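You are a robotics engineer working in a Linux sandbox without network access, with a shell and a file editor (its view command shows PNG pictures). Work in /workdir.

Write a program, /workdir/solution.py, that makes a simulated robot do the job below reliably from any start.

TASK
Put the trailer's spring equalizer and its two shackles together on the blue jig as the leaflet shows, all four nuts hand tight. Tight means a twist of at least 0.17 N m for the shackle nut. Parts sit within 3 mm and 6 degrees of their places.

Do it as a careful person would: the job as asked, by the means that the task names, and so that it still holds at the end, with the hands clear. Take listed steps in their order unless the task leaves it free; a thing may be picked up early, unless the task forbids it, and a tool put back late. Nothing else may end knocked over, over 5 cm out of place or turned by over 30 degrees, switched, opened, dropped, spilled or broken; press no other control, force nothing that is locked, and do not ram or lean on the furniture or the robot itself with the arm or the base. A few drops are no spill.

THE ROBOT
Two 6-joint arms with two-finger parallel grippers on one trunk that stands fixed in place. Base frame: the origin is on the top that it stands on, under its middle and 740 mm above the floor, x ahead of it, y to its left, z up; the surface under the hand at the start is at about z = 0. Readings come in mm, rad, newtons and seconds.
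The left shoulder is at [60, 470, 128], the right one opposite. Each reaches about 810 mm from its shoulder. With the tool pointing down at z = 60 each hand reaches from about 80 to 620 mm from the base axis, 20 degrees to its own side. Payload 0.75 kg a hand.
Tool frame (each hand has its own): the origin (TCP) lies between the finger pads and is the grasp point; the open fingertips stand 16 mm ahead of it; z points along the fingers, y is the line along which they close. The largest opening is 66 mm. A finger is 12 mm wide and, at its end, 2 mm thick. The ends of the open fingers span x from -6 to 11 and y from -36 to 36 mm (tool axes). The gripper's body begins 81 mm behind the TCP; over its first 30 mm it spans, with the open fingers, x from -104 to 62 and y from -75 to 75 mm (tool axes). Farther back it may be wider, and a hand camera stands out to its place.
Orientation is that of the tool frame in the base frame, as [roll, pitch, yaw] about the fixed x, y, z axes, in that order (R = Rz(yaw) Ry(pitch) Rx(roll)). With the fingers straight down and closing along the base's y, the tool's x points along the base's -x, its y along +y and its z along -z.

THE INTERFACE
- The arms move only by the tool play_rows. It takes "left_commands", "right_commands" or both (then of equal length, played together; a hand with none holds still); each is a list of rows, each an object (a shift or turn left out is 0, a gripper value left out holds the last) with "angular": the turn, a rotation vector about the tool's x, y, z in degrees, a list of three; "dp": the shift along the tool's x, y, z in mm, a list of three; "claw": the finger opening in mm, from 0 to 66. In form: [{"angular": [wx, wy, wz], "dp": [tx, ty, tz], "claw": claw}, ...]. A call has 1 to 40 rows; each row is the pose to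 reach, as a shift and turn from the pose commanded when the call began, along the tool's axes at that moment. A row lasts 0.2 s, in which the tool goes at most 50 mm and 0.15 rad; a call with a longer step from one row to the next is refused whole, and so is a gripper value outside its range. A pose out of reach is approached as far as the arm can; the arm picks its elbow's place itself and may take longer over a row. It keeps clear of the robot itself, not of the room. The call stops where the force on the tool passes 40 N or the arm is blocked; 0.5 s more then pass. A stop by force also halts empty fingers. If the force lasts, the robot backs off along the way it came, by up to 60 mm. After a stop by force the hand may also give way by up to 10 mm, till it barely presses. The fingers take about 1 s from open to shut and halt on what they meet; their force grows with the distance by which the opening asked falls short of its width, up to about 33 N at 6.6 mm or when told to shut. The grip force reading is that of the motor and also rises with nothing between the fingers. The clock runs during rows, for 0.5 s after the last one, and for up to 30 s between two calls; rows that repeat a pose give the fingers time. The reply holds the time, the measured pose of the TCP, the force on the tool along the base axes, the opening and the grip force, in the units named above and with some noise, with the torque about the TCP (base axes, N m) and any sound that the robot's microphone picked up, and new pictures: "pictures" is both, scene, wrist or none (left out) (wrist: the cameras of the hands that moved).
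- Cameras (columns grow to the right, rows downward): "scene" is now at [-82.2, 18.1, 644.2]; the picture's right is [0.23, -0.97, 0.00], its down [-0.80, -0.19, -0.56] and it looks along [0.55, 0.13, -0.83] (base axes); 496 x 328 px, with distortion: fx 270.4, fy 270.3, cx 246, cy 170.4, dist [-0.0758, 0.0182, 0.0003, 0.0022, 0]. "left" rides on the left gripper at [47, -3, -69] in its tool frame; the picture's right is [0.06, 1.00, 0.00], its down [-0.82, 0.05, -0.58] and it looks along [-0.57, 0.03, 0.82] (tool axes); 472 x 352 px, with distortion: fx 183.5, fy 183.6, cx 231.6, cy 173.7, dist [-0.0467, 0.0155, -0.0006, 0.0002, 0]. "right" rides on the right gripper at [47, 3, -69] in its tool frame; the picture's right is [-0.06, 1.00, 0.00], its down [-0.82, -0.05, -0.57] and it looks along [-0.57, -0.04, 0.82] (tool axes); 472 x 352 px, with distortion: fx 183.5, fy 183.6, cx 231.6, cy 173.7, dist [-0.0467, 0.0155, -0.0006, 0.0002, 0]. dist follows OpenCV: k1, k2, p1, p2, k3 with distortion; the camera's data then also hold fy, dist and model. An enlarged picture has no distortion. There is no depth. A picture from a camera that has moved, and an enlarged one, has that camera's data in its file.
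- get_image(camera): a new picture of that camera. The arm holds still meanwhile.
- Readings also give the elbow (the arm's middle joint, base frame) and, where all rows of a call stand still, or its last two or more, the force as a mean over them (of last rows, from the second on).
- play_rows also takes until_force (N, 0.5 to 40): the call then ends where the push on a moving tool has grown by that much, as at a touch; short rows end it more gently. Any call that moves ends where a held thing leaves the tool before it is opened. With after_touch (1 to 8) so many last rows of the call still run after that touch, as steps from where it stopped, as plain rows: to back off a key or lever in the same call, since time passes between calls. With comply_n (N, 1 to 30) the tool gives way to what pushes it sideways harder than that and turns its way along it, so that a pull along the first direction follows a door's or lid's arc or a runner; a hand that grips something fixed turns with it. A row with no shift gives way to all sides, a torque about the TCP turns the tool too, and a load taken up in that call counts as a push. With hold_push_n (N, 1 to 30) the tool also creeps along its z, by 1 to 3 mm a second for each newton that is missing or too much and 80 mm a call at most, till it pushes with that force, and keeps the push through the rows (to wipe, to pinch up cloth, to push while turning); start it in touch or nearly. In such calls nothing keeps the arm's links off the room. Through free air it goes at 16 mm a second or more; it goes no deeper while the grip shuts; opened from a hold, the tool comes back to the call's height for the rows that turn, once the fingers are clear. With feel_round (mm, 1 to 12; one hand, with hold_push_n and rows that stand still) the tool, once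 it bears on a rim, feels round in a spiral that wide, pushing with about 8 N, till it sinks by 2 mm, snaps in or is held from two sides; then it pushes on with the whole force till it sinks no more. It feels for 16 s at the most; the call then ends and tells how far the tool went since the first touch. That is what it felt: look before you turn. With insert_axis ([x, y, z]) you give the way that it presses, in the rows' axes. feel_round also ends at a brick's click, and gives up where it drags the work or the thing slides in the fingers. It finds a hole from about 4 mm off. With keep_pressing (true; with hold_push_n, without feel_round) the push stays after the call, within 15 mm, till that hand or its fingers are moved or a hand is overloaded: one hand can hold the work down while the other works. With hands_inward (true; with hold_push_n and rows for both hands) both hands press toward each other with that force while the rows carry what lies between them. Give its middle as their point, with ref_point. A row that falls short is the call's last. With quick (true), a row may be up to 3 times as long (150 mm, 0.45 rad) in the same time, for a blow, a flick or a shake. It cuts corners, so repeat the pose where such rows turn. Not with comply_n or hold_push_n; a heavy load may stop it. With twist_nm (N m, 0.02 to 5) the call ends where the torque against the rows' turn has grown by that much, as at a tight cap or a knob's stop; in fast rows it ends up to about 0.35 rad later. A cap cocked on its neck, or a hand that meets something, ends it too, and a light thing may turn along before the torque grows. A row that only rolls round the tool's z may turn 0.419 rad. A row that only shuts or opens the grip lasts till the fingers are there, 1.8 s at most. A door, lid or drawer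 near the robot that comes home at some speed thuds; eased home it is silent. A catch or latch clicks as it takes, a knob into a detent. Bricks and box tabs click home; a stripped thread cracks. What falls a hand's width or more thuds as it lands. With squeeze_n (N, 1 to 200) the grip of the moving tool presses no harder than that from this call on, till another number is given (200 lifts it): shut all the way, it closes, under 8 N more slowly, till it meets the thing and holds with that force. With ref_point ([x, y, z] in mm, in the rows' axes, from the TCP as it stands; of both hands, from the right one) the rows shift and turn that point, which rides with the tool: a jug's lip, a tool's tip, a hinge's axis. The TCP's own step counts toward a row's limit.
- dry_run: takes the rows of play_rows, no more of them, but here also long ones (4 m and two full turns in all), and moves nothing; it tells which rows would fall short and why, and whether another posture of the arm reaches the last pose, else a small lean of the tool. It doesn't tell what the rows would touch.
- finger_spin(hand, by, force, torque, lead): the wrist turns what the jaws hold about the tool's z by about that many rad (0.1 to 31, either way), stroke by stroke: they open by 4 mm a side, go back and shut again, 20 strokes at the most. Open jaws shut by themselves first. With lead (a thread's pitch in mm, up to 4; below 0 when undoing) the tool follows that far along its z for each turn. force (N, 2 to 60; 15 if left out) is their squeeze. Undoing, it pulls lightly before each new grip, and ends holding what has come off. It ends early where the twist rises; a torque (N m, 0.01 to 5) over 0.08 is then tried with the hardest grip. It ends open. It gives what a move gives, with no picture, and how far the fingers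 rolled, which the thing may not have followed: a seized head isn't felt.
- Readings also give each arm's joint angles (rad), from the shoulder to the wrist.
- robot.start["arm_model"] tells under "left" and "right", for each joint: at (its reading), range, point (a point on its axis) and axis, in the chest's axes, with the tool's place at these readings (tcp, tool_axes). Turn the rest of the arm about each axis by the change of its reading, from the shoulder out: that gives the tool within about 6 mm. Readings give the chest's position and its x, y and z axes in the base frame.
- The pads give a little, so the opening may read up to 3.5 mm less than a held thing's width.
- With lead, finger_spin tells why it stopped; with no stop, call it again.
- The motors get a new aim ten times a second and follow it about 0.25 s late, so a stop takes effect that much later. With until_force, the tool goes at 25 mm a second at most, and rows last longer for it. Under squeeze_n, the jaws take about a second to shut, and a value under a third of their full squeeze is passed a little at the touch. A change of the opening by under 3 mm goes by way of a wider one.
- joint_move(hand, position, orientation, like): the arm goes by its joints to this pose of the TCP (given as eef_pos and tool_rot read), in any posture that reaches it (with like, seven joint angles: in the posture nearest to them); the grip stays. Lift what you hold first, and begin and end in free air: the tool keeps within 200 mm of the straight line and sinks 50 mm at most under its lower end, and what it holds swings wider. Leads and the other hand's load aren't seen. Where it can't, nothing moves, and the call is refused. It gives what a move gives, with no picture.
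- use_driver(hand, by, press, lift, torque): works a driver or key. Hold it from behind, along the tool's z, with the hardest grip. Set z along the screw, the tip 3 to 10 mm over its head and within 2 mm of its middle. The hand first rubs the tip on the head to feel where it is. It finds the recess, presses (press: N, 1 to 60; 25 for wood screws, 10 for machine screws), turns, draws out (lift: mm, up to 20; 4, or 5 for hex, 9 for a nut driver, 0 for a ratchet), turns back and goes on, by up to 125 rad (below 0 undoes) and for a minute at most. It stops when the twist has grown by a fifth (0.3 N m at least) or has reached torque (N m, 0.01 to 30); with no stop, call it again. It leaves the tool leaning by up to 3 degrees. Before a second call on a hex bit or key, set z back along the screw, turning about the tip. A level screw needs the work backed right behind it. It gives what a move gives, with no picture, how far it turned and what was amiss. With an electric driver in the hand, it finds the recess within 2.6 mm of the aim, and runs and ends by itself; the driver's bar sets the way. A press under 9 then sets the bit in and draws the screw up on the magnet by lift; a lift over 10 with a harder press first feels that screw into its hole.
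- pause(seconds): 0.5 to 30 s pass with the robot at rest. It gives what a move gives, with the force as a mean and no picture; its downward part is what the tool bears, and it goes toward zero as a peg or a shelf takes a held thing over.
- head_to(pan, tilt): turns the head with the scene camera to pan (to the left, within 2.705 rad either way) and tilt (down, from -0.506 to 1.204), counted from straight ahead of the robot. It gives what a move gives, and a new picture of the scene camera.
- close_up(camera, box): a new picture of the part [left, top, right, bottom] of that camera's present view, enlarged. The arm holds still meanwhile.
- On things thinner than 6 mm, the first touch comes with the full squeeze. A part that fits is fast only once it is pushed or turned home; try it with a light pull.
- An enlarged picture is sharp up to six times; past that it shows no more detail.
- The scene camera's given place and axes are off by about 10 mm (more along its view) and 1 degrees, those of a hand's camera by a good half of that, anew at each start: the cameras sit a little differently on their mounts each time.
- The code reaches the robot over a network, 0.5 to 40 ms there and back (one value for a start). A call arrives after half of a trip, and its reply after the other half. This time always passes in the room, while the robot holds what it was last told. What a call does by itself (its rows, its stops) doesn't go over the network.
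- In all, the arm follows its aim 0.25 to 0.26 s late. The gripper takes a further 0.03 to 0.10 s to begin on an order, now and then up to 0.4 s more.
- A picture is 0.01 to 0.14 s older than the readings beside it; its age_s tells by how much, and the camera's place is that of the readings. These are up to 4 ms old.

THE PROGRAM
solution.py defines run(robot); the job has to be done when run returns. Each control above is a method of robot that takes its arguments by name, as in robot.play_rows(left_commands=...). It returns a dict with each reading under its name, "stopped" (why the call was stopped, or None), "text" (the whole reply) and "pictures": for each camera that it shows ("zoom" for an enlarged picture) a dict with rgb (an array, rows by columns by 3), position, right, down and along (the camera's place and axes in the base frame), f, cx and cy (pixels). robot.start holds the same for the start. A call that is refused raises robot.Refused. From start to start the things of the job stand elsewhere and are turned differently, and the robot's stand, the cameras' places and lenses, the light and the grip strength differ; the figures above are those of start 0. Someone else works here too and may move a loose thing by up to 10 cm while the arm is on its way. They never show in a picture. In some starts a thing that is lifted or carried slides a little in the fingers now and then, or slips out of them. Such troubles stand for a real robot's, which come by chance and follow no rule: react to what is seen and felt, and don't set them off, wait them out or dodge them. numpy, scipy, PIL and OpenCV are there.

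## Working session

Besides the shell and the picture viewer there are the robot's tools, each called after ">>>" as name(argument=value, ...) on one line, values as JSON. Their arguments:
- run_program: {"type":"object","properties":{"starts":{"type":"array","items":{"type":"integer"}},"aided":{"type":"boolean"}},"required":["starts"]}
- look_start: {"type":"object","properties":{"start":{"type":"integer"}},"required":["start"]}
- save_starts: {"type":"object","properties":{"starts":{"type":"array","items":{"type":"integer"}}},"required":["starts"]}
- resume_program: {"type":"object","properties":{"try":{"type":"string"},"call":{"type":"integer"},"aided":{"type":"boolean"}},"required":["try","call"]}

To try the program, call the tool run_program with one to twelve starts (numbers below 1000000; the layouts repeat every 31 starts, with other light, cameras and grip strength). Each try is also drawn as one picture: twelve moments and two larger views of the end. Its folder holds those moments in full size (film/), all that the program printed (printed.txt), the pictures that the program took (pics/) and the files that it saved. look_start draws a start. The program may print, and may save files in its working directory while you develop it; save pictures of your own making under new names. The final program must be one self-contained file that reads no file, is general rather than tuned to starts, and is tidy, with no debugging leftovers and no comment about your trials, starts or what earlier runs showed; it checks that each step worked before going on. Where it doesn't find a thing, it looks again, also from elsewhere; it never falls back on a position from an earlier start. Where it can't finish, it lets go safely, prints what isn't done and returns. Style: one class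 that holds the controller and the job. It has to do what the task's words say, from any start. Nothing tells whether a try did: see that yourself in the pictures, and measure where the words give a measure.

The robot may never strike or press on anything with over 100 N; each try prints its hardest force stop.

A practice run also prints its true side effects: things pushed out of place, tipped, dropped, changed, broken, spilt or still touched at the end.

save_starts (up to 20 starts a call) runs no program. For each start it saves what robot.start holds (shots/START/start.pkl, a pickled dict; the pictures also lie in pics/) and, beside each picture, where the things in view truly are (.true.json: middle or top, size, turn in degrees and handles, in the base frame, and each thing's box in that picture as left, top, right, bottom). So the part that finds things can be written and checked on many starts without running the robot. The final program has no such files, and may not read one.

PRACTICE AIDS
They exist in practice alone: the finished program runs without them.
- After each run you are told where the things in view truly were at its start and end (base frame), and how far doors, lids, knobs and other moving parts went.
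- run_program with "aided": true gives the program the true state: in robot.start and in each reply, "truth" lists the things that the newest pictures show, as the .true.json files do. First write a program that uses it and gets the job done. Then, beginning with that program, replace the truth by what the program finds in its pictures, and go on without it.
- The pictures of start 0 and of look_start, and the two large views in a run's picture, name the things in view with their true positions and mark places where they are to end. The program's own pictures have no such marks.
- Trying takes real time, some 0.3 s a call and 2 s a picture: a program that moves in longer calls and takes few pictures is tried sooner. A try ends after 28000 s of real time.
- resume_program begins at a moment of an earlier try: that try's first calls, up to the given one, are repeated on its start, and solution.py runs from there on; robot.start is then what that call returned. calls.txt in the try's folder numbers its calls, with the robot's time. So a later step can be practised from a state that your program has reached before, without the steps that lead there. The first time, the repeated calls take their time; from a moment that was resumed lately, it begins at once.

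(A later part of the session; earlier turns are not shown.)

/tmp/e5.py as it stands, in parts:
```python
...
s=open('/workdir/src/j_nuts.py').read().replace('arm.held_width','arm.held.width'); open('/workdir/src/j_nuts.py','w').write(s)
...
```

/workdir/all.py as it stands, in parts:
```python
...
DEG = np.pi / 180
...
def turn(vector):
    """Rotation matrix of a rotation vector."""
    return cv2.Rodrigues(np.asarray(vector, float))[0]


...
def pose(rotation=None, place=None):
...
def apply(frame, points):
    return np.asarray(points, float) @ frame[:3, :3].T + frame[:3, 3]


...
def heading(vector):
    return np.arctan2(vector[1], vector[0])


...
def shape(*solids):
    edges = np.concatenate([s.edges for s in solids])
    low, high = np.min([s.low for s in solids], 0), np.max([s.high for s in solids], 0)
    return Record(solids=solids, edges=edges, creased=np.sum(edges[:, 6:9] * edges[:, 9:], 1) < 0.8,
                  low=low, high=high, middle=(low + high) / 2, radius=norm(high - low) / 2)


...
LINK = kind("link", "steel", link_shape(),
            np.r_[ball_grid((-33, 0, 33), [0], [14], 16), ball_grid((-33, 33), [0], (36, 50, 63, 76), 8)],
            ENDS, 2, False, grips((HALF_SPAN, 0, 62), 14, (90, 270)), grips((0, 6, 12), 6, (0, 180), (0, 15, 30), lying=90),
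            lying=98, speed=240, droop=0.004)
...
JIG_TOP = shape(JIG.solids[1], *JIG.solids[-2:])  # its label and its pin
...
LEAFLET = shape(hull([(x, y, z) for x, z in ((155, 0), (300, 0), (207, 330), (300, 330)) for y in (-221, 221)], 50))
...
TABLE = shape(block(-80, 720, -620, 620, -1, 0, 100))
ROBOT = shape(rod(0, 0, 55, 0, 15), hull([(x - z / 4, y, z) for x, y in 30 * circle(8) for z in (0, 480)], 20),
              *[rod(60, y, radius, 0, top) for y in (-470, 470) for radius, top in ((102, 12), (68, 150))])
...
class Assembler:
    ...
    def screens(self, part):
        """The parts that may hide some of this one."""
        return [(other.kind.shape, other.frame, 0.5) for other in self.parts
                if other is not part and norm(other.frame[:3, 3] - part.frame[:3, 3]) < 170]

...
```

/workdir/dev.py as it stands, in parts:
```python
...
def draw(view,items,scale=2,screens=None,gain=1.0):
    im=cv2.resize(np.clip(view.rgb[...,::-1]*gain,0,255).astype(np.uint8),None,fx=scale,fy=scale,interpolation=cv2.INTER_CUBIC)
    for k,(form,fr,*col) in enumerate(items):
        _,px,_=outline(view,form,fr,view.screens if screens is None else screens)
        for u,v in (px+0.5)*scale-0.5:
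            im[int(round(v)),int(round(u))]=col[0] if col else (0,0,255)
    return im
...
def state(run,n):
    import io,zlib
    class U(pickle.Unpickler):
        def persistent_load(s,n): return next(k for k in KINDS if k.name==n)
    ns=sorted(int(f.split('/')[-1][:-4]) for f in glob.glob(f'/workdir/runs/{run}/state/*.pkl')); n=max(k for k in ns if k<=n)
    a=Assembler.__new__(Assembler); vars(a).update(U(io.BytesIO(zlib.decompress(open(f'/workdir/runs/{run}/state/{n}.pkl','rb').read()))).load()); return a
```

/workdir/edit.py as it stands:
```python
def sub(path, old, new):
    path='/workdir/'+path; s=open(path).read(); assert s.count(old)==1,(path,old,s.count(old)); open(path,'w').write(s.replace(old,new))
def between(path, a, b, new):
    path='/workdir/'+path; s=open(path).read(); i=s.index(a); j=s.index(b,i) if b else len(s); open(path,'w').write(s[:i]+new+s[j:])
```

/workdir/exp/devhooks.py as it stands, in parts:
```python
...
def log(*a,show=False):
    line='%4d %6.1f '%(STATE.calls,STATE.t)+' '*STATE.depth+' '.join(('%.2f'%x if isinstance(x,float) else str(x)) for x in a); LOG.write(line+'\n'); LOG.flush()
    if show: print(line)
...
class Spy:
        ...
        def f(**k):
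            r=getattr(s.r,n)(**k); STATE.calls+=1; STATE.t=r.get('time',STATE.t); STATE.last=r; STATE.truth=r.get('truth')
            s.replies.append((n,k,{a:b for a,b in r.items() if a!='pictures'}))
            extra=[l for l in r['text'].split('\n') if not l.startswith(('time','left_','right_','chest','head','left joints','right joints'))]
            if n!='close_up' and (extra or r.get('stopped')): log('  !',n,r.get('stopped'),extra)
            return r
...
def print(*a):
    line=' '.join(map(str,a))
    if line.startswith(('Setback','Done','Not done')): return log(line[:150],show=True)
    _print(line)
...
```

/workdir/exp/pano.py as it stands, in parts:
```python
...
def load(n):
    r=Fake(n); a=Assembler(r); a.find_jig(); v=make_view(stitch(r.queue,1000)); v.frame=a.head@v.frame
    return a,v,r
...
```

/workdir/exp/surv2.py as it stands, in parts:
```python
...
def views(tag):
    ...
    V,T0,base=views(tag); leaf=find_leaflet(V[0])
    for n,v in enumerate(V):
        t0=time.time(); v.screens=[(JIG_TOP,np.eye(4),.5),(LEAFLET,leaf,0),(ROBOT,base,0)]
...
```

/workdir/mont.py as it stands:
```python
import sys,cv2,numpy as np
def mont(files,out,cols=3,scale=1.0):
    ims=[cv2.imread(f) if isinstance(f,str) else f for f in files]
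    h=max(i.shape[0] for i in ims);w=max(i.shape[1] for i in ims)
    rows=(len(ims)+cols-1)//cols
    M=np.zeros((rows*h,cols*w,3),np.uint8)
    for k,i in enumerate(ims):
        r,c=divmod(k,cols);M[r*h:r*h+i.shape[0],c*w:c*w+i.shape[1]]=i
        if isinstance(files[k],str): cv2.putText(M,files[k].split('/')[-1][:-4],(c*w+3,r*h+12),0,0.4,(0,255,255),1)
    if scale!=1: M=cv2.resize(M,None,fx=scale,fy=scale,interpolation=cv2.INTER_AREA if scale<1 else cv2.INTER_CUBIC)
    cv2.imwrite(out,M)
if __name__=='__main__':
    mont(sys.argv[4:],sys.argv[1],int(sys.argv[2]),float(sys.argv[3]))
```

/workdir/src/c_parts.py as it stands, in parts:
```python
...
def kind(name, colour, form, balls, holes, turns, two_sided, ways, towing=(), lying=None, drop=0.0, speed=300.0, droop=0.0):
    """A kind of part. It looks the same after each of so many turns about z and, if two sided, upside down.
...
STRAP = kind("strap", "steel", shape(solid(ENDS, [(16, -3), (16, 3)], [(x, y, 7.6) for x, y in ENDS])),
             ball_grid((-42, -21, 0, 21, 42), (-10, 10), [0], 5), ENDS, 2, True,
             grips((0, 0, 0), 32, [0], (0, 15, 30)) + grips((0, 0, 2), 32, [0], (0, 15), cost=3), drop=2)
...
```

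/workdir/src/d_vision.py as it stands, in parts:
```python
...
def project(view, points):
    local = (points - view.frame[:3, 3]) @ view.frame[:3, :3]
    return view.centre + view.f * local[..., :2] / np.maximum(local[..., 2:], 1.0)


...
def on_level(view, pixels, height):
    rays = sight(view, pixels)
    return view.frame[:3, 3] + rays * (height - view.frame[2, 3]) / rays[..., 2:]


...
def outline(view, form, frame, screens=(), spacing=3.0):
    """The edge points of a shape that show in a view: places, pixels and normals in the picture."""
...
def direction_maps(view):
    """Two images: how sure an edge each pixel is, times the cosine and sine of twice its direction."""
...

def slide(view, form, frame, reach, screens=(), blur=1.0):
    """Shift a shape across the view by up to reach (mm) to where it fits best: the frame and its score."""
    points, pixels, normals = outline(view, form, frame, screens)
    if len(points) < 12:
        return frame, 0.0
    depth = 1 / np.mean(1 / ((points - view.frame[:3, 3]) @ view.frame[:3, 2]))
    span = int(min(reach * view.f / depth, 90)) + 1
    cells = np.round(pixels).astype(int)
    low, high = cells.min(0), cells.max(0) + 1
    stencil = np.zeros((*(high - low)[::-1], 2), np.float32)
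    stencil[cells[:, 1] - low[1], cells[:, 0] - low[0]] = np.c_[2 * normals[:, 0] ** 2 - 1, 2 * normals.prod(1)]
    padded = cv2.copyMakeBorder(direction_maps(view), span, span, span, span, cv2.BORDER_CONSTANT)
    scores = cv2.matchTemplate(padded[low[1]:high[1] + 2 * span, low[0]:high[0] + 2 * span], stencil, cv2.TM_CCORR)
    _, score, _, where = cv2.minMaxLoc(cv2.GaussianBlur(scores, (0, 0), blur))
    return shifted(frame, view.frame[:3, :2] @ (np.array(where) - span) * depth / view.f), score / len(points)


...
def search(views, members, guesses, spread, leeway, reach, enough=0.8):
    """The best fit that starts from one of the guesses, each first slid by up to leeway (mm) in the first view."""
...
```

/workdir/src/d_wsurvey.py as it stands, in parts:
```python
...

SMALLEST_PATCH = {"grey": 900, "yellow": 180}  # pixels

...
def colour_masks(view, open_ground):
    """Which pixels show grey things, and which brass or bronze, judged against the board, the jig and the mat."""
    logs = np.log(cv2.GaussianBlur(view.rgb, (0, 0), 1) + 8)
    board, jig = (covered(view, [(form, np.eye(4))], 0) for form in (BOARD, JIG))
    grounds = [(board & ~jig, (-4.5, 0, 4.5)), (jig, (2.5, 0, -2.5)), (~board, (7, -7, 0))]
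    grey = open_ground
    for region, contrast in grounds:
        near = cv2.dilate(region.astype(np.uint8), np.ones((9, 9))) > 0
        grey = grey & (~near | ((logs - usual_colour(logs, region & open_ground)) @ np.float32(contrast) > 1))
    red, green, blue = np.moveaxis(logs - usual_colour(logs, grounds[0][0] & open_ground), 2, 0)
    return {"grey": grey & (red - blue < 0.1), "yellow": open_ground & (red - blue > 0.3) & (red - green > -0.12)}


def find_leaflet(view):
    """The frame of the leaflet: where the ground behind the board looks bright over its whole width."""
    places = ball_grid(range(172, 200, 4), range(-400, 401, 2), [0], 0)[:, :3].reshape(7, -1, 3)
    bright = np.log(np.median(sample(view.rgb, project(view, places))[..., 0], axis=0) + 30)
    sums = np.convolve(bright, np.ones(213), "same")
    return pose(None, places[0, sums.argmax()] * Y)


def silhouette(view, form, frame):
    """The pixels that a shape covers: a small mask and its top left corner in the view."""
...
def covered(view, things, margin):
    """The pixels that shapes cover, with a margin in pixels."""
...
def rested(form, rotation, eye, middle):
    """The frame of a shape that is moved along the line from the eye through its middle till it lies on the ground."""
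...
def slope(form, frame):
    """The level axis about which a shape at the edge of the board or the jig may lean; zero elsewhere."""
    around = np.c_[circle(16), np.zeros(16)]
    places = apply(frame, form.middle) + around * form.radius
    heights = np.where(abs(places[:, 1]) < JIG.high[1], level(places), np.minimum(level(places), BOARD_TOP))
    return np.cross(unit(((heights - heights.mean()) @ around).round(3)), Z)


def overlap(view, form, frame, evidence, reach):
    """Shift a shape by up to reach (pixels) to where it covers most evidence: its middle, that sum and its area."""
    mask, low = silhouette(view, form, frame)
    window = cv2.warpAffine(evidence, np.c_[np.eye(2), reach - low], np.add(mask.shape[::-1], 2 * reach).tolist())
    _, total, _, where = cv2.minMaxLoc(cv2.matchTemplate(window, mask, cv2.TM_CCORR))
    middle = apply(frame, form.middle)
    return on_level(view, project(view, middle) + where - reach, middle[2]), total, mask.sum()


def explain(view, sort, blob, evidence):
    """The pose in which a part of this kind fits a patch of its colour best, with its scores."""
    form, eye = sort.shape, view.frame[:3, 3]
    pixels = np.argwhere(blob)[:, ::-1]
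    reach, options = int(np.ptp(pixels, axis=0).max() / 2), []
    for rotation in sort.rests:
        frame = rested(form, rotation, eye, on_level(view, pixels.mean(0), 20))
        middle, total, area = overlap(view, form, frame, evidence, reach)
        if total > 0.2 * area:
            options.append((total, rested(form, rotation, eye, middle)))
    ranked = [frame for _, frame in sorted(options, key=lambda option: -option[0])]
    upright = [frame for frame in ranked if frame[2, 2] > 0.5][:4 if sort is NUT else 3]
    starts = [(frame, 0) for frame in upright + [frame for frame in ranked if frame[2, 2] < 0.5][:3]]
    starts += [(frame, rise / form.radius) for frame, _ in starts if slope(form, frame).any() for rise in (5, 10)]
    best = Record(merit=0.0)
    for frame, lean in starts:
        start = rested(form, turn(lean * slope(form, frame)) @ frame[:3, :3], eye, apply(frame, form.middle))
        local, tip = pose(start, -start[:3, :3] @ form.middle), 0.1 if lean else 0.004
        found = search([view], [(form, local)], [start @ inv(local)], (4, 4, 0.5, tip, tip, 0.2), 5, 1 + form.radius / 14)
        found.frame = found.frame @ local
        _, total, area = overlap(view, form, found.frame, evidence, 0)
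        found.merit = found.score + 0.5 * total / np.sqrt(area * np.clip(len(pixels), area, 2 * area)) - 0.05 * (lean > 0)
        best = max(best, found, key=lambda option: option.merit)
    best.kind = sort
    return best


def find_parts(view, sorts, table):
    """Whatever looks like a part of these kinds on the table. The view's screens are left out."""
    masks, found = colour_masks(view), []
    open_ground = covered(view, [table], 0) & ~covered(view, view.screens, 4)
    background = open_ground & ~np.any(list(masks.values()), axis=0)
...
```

View /workdir/pics/a.png

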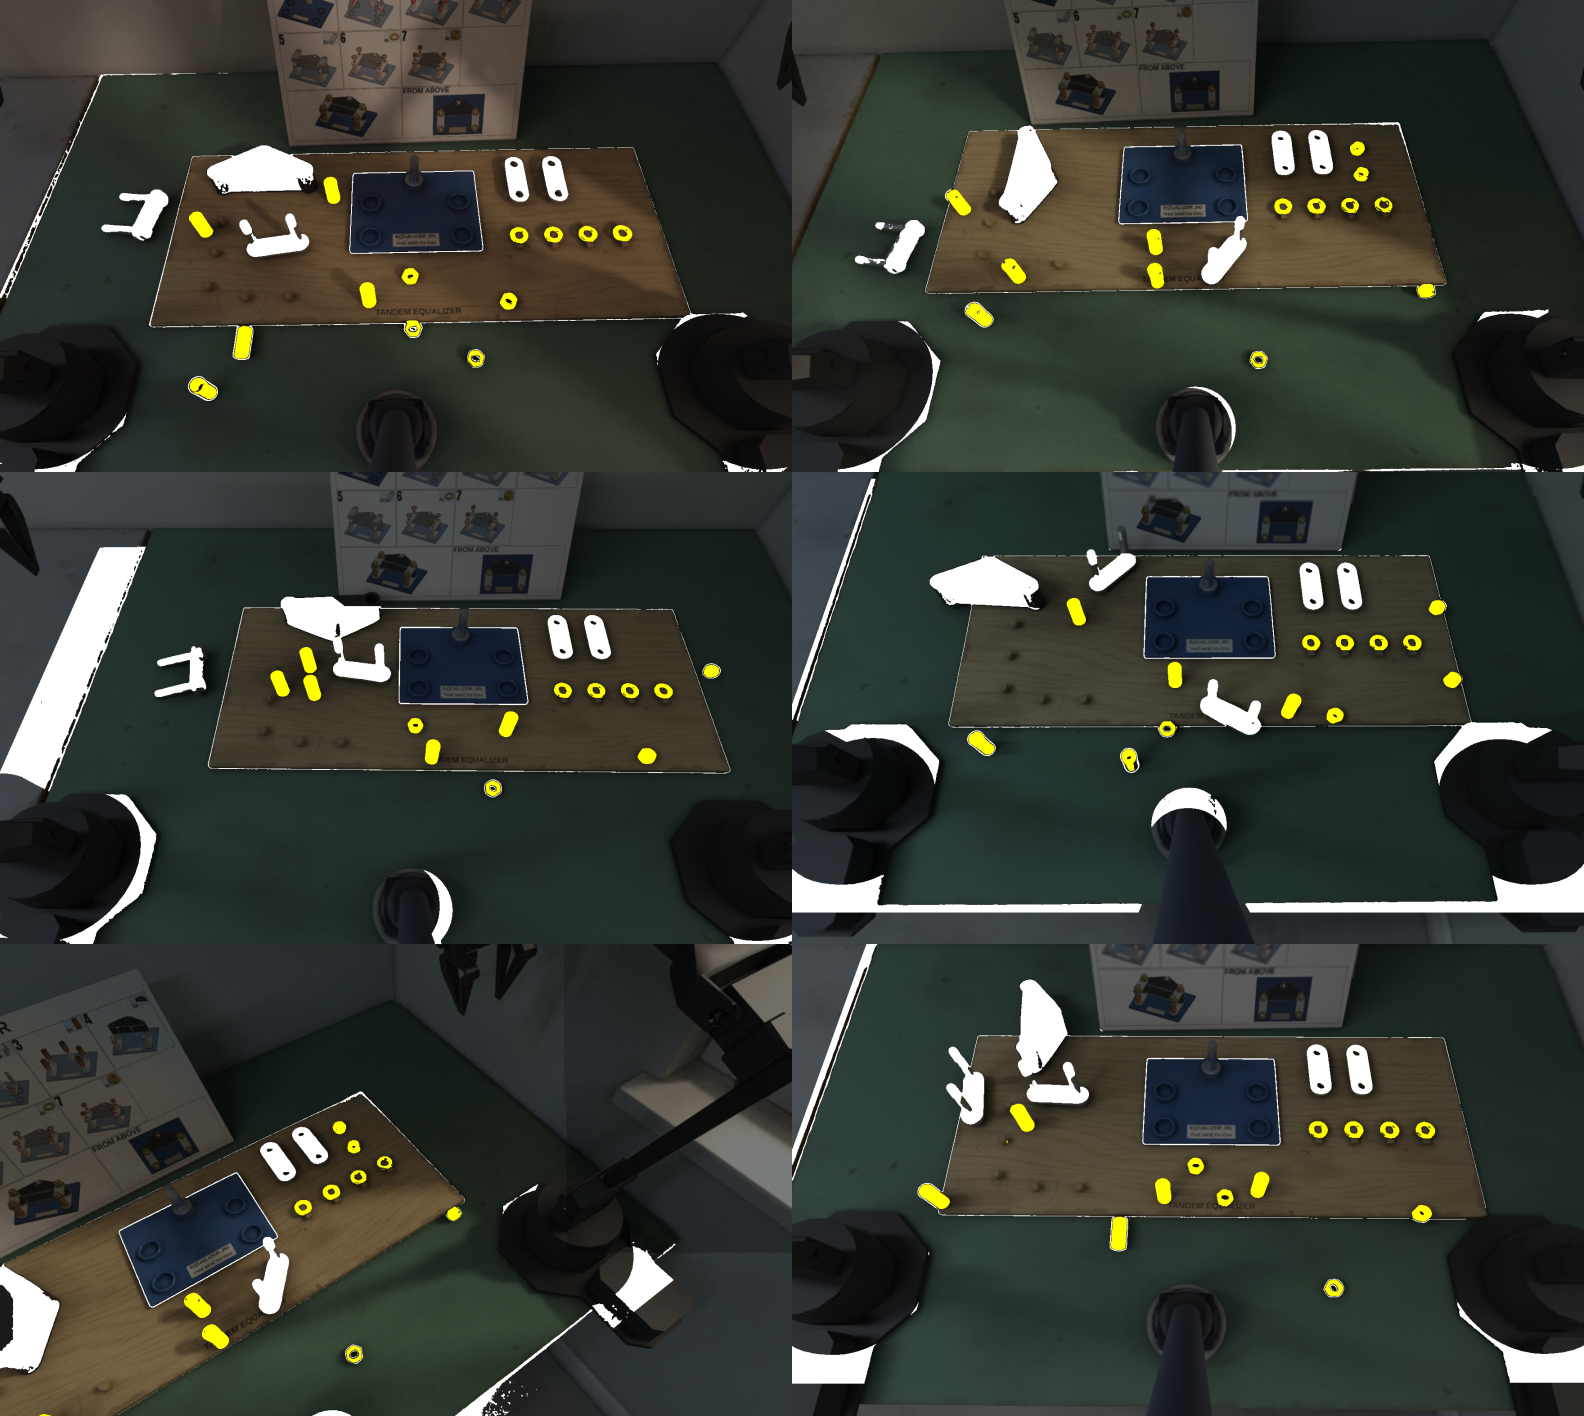

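```bash
cd /workdir && cat > /tmp/e.py <<'EOF'
from edit import *
between('src/d_wsurvey.py','def overlap(',None,'''def overlap(view, form, frame, evidence, reach):
    """Shift a shape by up to reach (pixels) to where it agrees best with the evidence of colours and edges.

    Returns its middle there, that agreement, and the sum of the colour evidence that it covers with its area.
    """
    mask, low = silhouette(view, form, frame)
    _, pixels, normals = outline(view, form, frame, spacing=4)
    stencil = np.dstack([mask / (mask.sum() + 1), 5 * edge_stencil(pixels - low, normals, mask.shape[::-1])])
    window = cv2.warpAffine(evidence, np.c_[np.eye(2), reach - low], np.add(mask.shape[::-1], 2 * reach).tolist())
    _, agreement, _, (x, y) = cv2.minMaxLoc(cv2.matchTemplate(window, stencil, cv2.TM_CCORR))
    middle, total = apply(frame, form.middle), np.sum(mask * window[y:y + len(mask), x:x + mask.shape[1], 0])
    return on_level(view, project(view, middle) + (x, y) - reach, middle[2]), agreement, total, mask.sum() + 1


def explain(view, sort, blob, evidence):
    """The pose in which a part of this kind fits a patch of its colour best, with its scores."""
    form, eye = sort.shape, view.frame[:3, 3]
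    pixels = np.argwhere(blob)[:, ::-1]
    reach, options = int(min(np.ptp(pixels, axis=0).max() / 2, 130)), []
    for rotation in sort.rests:
        frame = rested(form, rotation, eye, on_level(view, pixels.mean(0), 20))
        middle, agreement, total, area = overlap(view, form, frame, evidence, reach)
        if total > 0.1 * area:
            options.append((agreement, rested(form, rotation, eye, middle)))
    ranked = [frame for _, frame in sorted(options, key=lambda option: -option[0])]
    starts = [(frame, 0) for upright in (True, False) for frame in [f for f in ranked if (f[2, 2] > 0.5) == upright][:4]]
    starts += [(frame, rise / form.radius) for frame, _ in starts if slope(form, frame).any() for rise in (5, 10)]
    best = Record(merit=0.0)
    for frame, lean in starts:
        start = rested(form, turn(lean * slope(form, frame)) @ frame[:3, :3], eye, apply(frame, form.middle))
        local, tip = pose(start, -start[:3, :3] @ form.middle), 0.1 if lean else 0.004
        found = search([view], [(form, local)], [start @ inv(local)], (4, 4, 0.5, tip, tip, 0.2), 5, 1 + form.radius / 14)
        found.frame = found.frame @ local
        *_, total, area = overlap(view, form, found.frame, evidence, 0)
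        found.merit = found.score + 0.5 * total / np.sqrt(area * np.clip(len(pixels), area, 2 * area)) - 0.05 * (lean > 0)
        best = max(best, found, key=lambda option: option.merit)
    best.kind = sort
    return best


def find_parts(view, sorts, table):
    """Whatever looks like a part of these kinds on the table. The view's screens are left out."""
    open_ground = covered(view, [table], 0) & ~covered(view, view.screens, 4)
    masks, found = colour_masks(view, open_ground), []
    background = open_ground & ~np.any(list(masks.values()), axis=0)
    directions = cv2.GaussianBlur(direction_maps(view), (0, 0), 2.5)
    for colour, mask in masks.items():
        left, candidates = mask.astype(np.uint8), [sort for sort in sorts if sort.colour == colour]
        thinnest, smallest = LEAST_PATCH[colour]
        while candidates:
            left = cv2.morphologyEx(left, cv2.MORPH_OPEN, np.ones((thinnest, thinnest)))
            contours = cv2.findContours(cv2.morphologyEx(left, cv2.MORPH_CLOSE, np.ones((5, 5))),
                                        cv2.RETR_EXTERNAL, cv2.CHAIN_APPROX_SIMPLE)[0]
            largest = max(contours, key=cv2.contourArea, default=None)
            if largest is None or cv2.contourArea(largest) < smallest:
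                break
            blob = cv2.drawContours(np.zeros_like(left), [largest], 0, 1, cv2.FILLED) > 0
            evidence = np.dstack([np.where(blob | (left > 0), 1, -1.0 * background).astype(np.float32), directions])
            options = [explain(view, sort, blob, evidence) for sort in candidates]
            part = max(options, key=lambda option: option.merit - 0.2 * (option.kind is STRAP))  # a link holds a strap's outline
            if part.merit > 0.7 and part.score > 0.45 and part.count > 25:
                found.append(part)
                view.screens = view.screens + [(part.kind.shape, part.frame, 0.5)]
                taken = covered(view, view.screens[-1:], 3)
                blob = taken if (taken & (left > 0)).any() else blob
            left[blob] = 0
    return found
''')
sub('src/d_wsurvey.py','SMALLEST_PATCH = {"grey": 900, "yellow": 180}  # pixels','LEAST_PATCH = {"grey": (8, 900), "yellow": (3, 180)}  # width and area, in pixels')
sub('src/d_vision.py','''def slide(''','''def edge_stencil(pixels, normals, size):
    """A small image whose product with the direction maps sums to the mean agreement of these edge points."""
    stencil = np.zeros((size[1], size[0], 2), np.float32)
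    columns, rows = np.clip(np.round(pixels).astype(int), 0, np.subtract(size, 1)).T
    stencil[rows, columns] = np.c_[2 * normals[:, 0] ** 2 - 1, 2 * normals.prod(1)] / max(len(pixels), 12)
    return stencil


def slide(''')
between('src/d_vision.py','''    cells = np.round(pixels).astype(int)
    low, high''','''    padded =''','''    low, high = np.floor(pixels.min(0)).astype(int), np.ceil(pixels.max(0)).astype(int) + 1
    stencil = edge_stencil(pixels - low, normals, high - low)
''')
sub('src/d_vision.py','view.f), score / len(points)','view.f), score')
EOF
PYTHONPATH=. python3 /tmp/e.py; sed -i 's/(8, 900)/(7, 900)/' src/d_wsurvey.py; sed -i 's/"steel"/"grey"/; s/"black"/"grey"/' src/c_parts.py; sed -i 's/for n,v in enumerate(V):/for n,v in enumerate(V[:3]):/' exp/surv2.py; ./both exp/surv2.py
```

```text
021_0 0 30s 17 MISS li [-153 -64 51]
021_3 0 34s 18 
021_5 0 35s 18 
021_8 0 26s 18 
021_14 0 37s 18 
024_31 0 25s 18 
024_31 1 18s 13 
024_31 2 20s 14 eq 0.88 0.66 1mm 0/0
024_33 0 23s 16 FALSE nu 1.00 0.73 [ -80 -411 10]; MISS li [-314 251 42]
024_35 0 31s 18 
024_46 0 28s 18 
024_46 1 21s 11 FALSE li 0.78 0.72 [ 47 -170 60]
024_46 2 21s 17 
021_1 0 45s 18 
021_4 0 32s 18 
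021_6 0 33s 18 
021_13 0 30s 18 
021_15 0 37s 18 
024_32 0 26s 18 nu 1.17 0.81 2mm 18/35
024_34 0 24s 18 
024_36 0 27s 18 
024_36 1 24s 15 wa 0.82 0.69 1mm 0/0
024_36 2 16s 13 eq 0.86 0.63 1mm 0/0
024_8 0 18s 18 
024_8 1 22s 15 
024_8 2 18s 14 nu 1.02 0.69 5mm 26/0
```

```bash
cd /workdir && cat > exp/t6.py <<'EOF'
from surv2 import *
import dev
fs=[]
for tag,n,c in eval(sys.argv[1]):
    V,T,base=views(tag); v=V[n]; v.screens=[(JIG_TOP,np.eye(4),.5),(LEAFLET,find_leaflet(V[0]),0),(ROBOT,base,0)]; u,w=project(v,np.array(c)).astype(int); w=max(w,130); sl=np.s_[w-130:w+130,max(u-130,0):max(u-130,0)+260]
    def e2(view,sort,blob,ev):
        if blob[w-40:w+40,u-40:u+40].sum()<100: return Record(merit=0,kind=sort)
        b=explain(view,sort,blob,ev); print(sort.name,blob.sum(),'%.2f'%b.merit,getattr(b,'score',None),b.frame[:3,3] if b.merit else '')
        if b.merit: fs.append(np.r_[draw(view,[(sort.shape,b.frame)],1,None,1.3)[sl],np.dstack([(ev[...,0]*100+100).astype(np.uint8)]*3)[sl]])
        return b
    dev.explain=e2; find_parts(v,[LINK,STRAP],(TABLE,base))
cv2.imwrite('pics/a.png',np.concatenate(fs[:6],1))
EOF
./py exp/t6.py "(('021_0',0,(-153,-64,30)),('024_33',0,(-314,251,20)))"
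```

```text
link 7330 0.81 0.4325174404527685 [-154.23  -65.3     8.95]
strap 7330 0.83 0.4270430218851412 [-147.26  -66.27   11.99]
```

View /workdir/pics/a.png

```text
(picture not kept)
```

```bash
cd /workdir && cat > exp/t7.py <<'EOF'
from surv2 import *
V,T,base=views('024_33'); v=V[0]; v.screens=[(JIG_TOP,np.eye(4),.5),(LEAFLET,find_leaflet(V[0]),0),(ROBOT,base,0)]
og=covered(v,[(TABLE,base)],0)&~covered(v,v.screens,4); M=colour_masks(v,og); u,w=project(v,np.array((-314,251,20))).astype(int); sl=np.s_[w-200:w+200,max(u-300,0):u+300]
im=(v.rgb[...,::-1]).astype(np.uint8); m=im//2; m[M['grey']]=255; m[M['yellow']]=(0,255,255); m[~og]=(80,0,0)
cv2.imwrite('pics/a.png',np.concatenate([im[sl],m[sl]],1))
L=np.log(cv2.GaussianBlur(v.rgb,(0,0),3)+8)
for n,p in (('plate',(-314,251,15)),('mat',(-300,170,0)),('mat',(-250,300,0)),('wood',(-150,-200,9)),('strap',(55,-175,25))):
    x,y=project(v,np.array(p)).astype(int); r,g,b=L[y,x]; print(n,'%.2f %.2f %.2f'%(r-g,g-b,g))
EOF
./py exp/t7.py
```

```text
plate -0.05 -0.06 5.15
mat -0.19 0.18 4.72
mat -0.21 0.15 4.86
wood 0.14 0.30 4.95
strap -0.07 -0.03 4.70
```

View /workdir/pics/a.png

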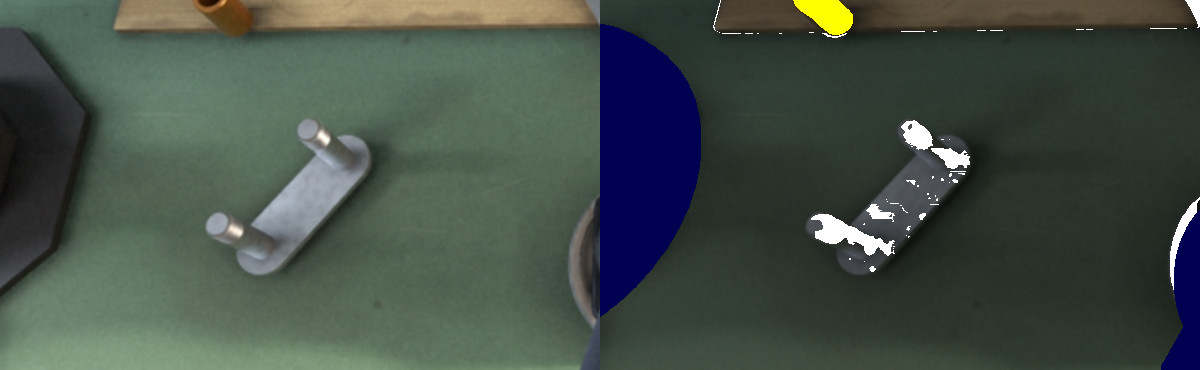

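```bash
cd /workdir && cat > /tmp/e.py <<'EOF'
from edit import *
sub('src/d_wsurvey.py','(~board, (7, -7, 0))','(~board, (7, -11, 4))')
sub('src/d_wsurvey.py','''        found = search([view], [(form, local)], [start @ inv(local)], (4, 4, 0.5, tip, tip, 0.2), 5, 1 + form.radius / 14)
''','''        guesses = [start @ inv(local) @ pose(turn(Z * yaw * DEG)) for yaw in ((0, -5, 5) if len(sort.feet) > 1 else [0])]
        found = search([view], [(form, local)], guesses, (4, 4, 0.5, tip, tip, 0.2), 5, 1 + form.radius / 14, enough=0.65)
''')
sub('src/d_wsurvey.py','''        if total > 0.1 * area:
''','''        if total > 0.1 * area and agreement > 0.6:
''')
sub('src/d_wsurvey.py','== upright][:4]]','== upright][:3]]')
sub('src/d_wsurvey.py','''        best = max(best, found, key=lambda option: option.merit)
''','''        best = max(best, found, key=lambda option: option.merit)
        best.ag = max(o[0] for o in options)
''')
sub('src/d_wsurvey.py','''            if part.merit > 0.7 and''','''            AG.extend((o.kind.name, o.ag, o.merit, o.score) for o in options if o.merit)
            if part.merit > 0.7 and''')
sub('src/d_wsurvey.py','LEAST_PATCH = ','AG = []\nLEAST_PATCH = ')
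open('exp/surv2.py','a').write("  pickle.dump(globals().get('AG'),open('/tmp/ag%s.pkl'%sys.argv[1],'wb'))\n")
EOF
PYTHONPATH=. python3 /tmp/e.py; ./both exp/surv2.py; python3 -c "
import pickle,numpy as np
A=pickle.load(open('/tmp/ag0.pkl','rb'))+pickle.load(open('/tmp/ag1.pkl','rb'))
for k in set(a[0] for a in A):
    g=[a[1] for a in A if a[0]==k and a[2]>.95 and a[3]>.58]; b=[a[1] for a in A if a[0]==k and a[3]<.4]
    print(k,len(g),np.percentile(g,[0,5,50]).round(2),len(b),np.percentile(b,[10,50,90]).round(2))
"
```

```text
021_0 0 26s 18 
021_3 0 37s 18 
021_5 0 35s 18 
021_8 0 30s 18 
021_14 0 37s 18 
024_31 0 28s 18 
024_31 1 23s 13 
024_31 2 21s 13 eq 0.88 0.66 1mm 0/0; FALSE nu 1.02 0.76 [-309 -105 5]
024_33 0 32s 17 FALSE nu 0.96 0.73 [ -80 -411 10]
024_35 0 34s 18 
024_46 0 32s 17 FALSE nu 1.04 0.80 [-226 -37 5]
024_46 1 27s 11 FALSE li 0.78 0.72 [ 47 -170 60]
024_46 2 25s 16 FALSE nu 1.00 0.82 [ -4 -431 5]
021_1 0 50s 18 
021_4 0 37s 18 
021_6 0 35s 18 
021_13 0 33s 18 
021_15 0 34s 18 
024_32 0 30s 18 nu 1.15 0.81 2mm 18/35
024_34 0 33s 17 FALSE nu 1.04 0.81 [-240 -99 5]
024_36 0 31s 16 FALSE nu 1.01 0.74 [-208 2 5]; FALSE nu 0.99 0.77 [-237 -95 6]; nu 0.90 0.70 2mm 32/31
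024_36 1 28s 15 wa 0.82 0.69 1mm 0/0
024_36 2 19s 11 eq 0.87 0.64 1mm 0/0; FALSE nu 1.03 0.74 [-208 2 5]; FALSE nu 0.99 0.78 [-237 -95 5]; nu 0.90 0.70 1mm 31/31
024_8 0 27s 18 
024_8 1 26s 15 
024_8 2 20s 14 nu 1.01 0.69 5mm 26/0
equalizer 23 [1.77 1.88 2.92] 47 [0.85 1.09 1.42]
nut 123 [1.5  2.47 2.95] 16 [1.81 2.09 2.38]
strap 72 [1.74 1.9  2.94] 78 [1.08 1.73 2.29]
washer 97 [1.83 2.39 2.91] 120 [1.57 1.87 2.3 ]
bushing 121 [2.47 2.99 3.33] 2 [1.03 1.19 1.36]
link 48 [1.74 1.79 2.44] 98 [0.96 1.3  1.75]
```

```bash
cd /workdir && cat > /tmp/e.py <<'EOF'
from edit import *
sub('src/d_wsurvey.py','agreement > 0.6','agreement > 1.2')
sub('src/d_wsurvey.py','''        best.ag = max(o[0] for o in options)
''','')
sub('src/d_wsurvey.py','''            AG.extend((o.kind.name, o.ag, o.merit, o.score) for o in options if o.merit)
''','')
sub('src/d_wsurvey.py','AG = []\n','')
EOF
PYTHONPATH=. python3 /tmp/e.py; grep -n "def state" -A8 dev.py; cat > /tmp/t.py <<'EOF'
from dev import *
import os
for r in ('022_start0','022_start13','022_start6','022_start8','023_start10'):
    n=max(int(f[:-4]) for f in os.listdir(f'runs/{r}/state')); a=state(r,n); l,rr=(x.base[:3,3] for x in a.arms); yaw=heading(l-rr)-np.pi/2
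    b=pose(turn(Z*yaw),(l+rr)/2)@pose(None,(-60,0,-128.2))
    print(r,'head',a.base[:2,3],'%.1f'%(heading(a.base[:,0])/DEG),'arms',b[:3,3],'%.1f'%(yaw/DEG),norm(l-rr))
EOF
./py /tmp/t.py
```

```text
47:def state(run,n):
48-    import io,zlib
49-    class U(pickle.Unpickler):
50-        def persistent_load(s,n): return next(k for k in KINDS if k.name==n)
51-    ns=sorted(int(f.split('/')[-1][:-4]) for f in glob.glob(f'/workdir/runs/{run}/state/*.pkl')); n=max(k for k in ns if k<=n)
52-    a=Assembler.__new__(Assembler); vars(a).update(U(io.BytesIO(zlib.decompress(open(f'/workdir/runs/{run}/state/{n}.pkl','rb').read()))).load()); return a
022_start0 head [-400.51   -8.26] 0.1 arms [-408.1   -15.54   -0.43] 0.3 940.6720237096484
022_start13 head [-344.25   32.73] 0.6 arms [-353.71   32.6    -0.41] 0.7 935.3984479827996
022_start6 head [-402.1    79.09] 0.6 arms [-406.99   83.53   -0.92] 0.1 925.6159260133132
022_start8 head [-352.42   36.08] -0.9 arms [-355.1    36.88   -0.91] -0.3 945.6762884258475
023_start10 head [-359.49   98.39] 0.3 arms [-353.7    85.57   -0.84] 0.1 940.6686671830579
```

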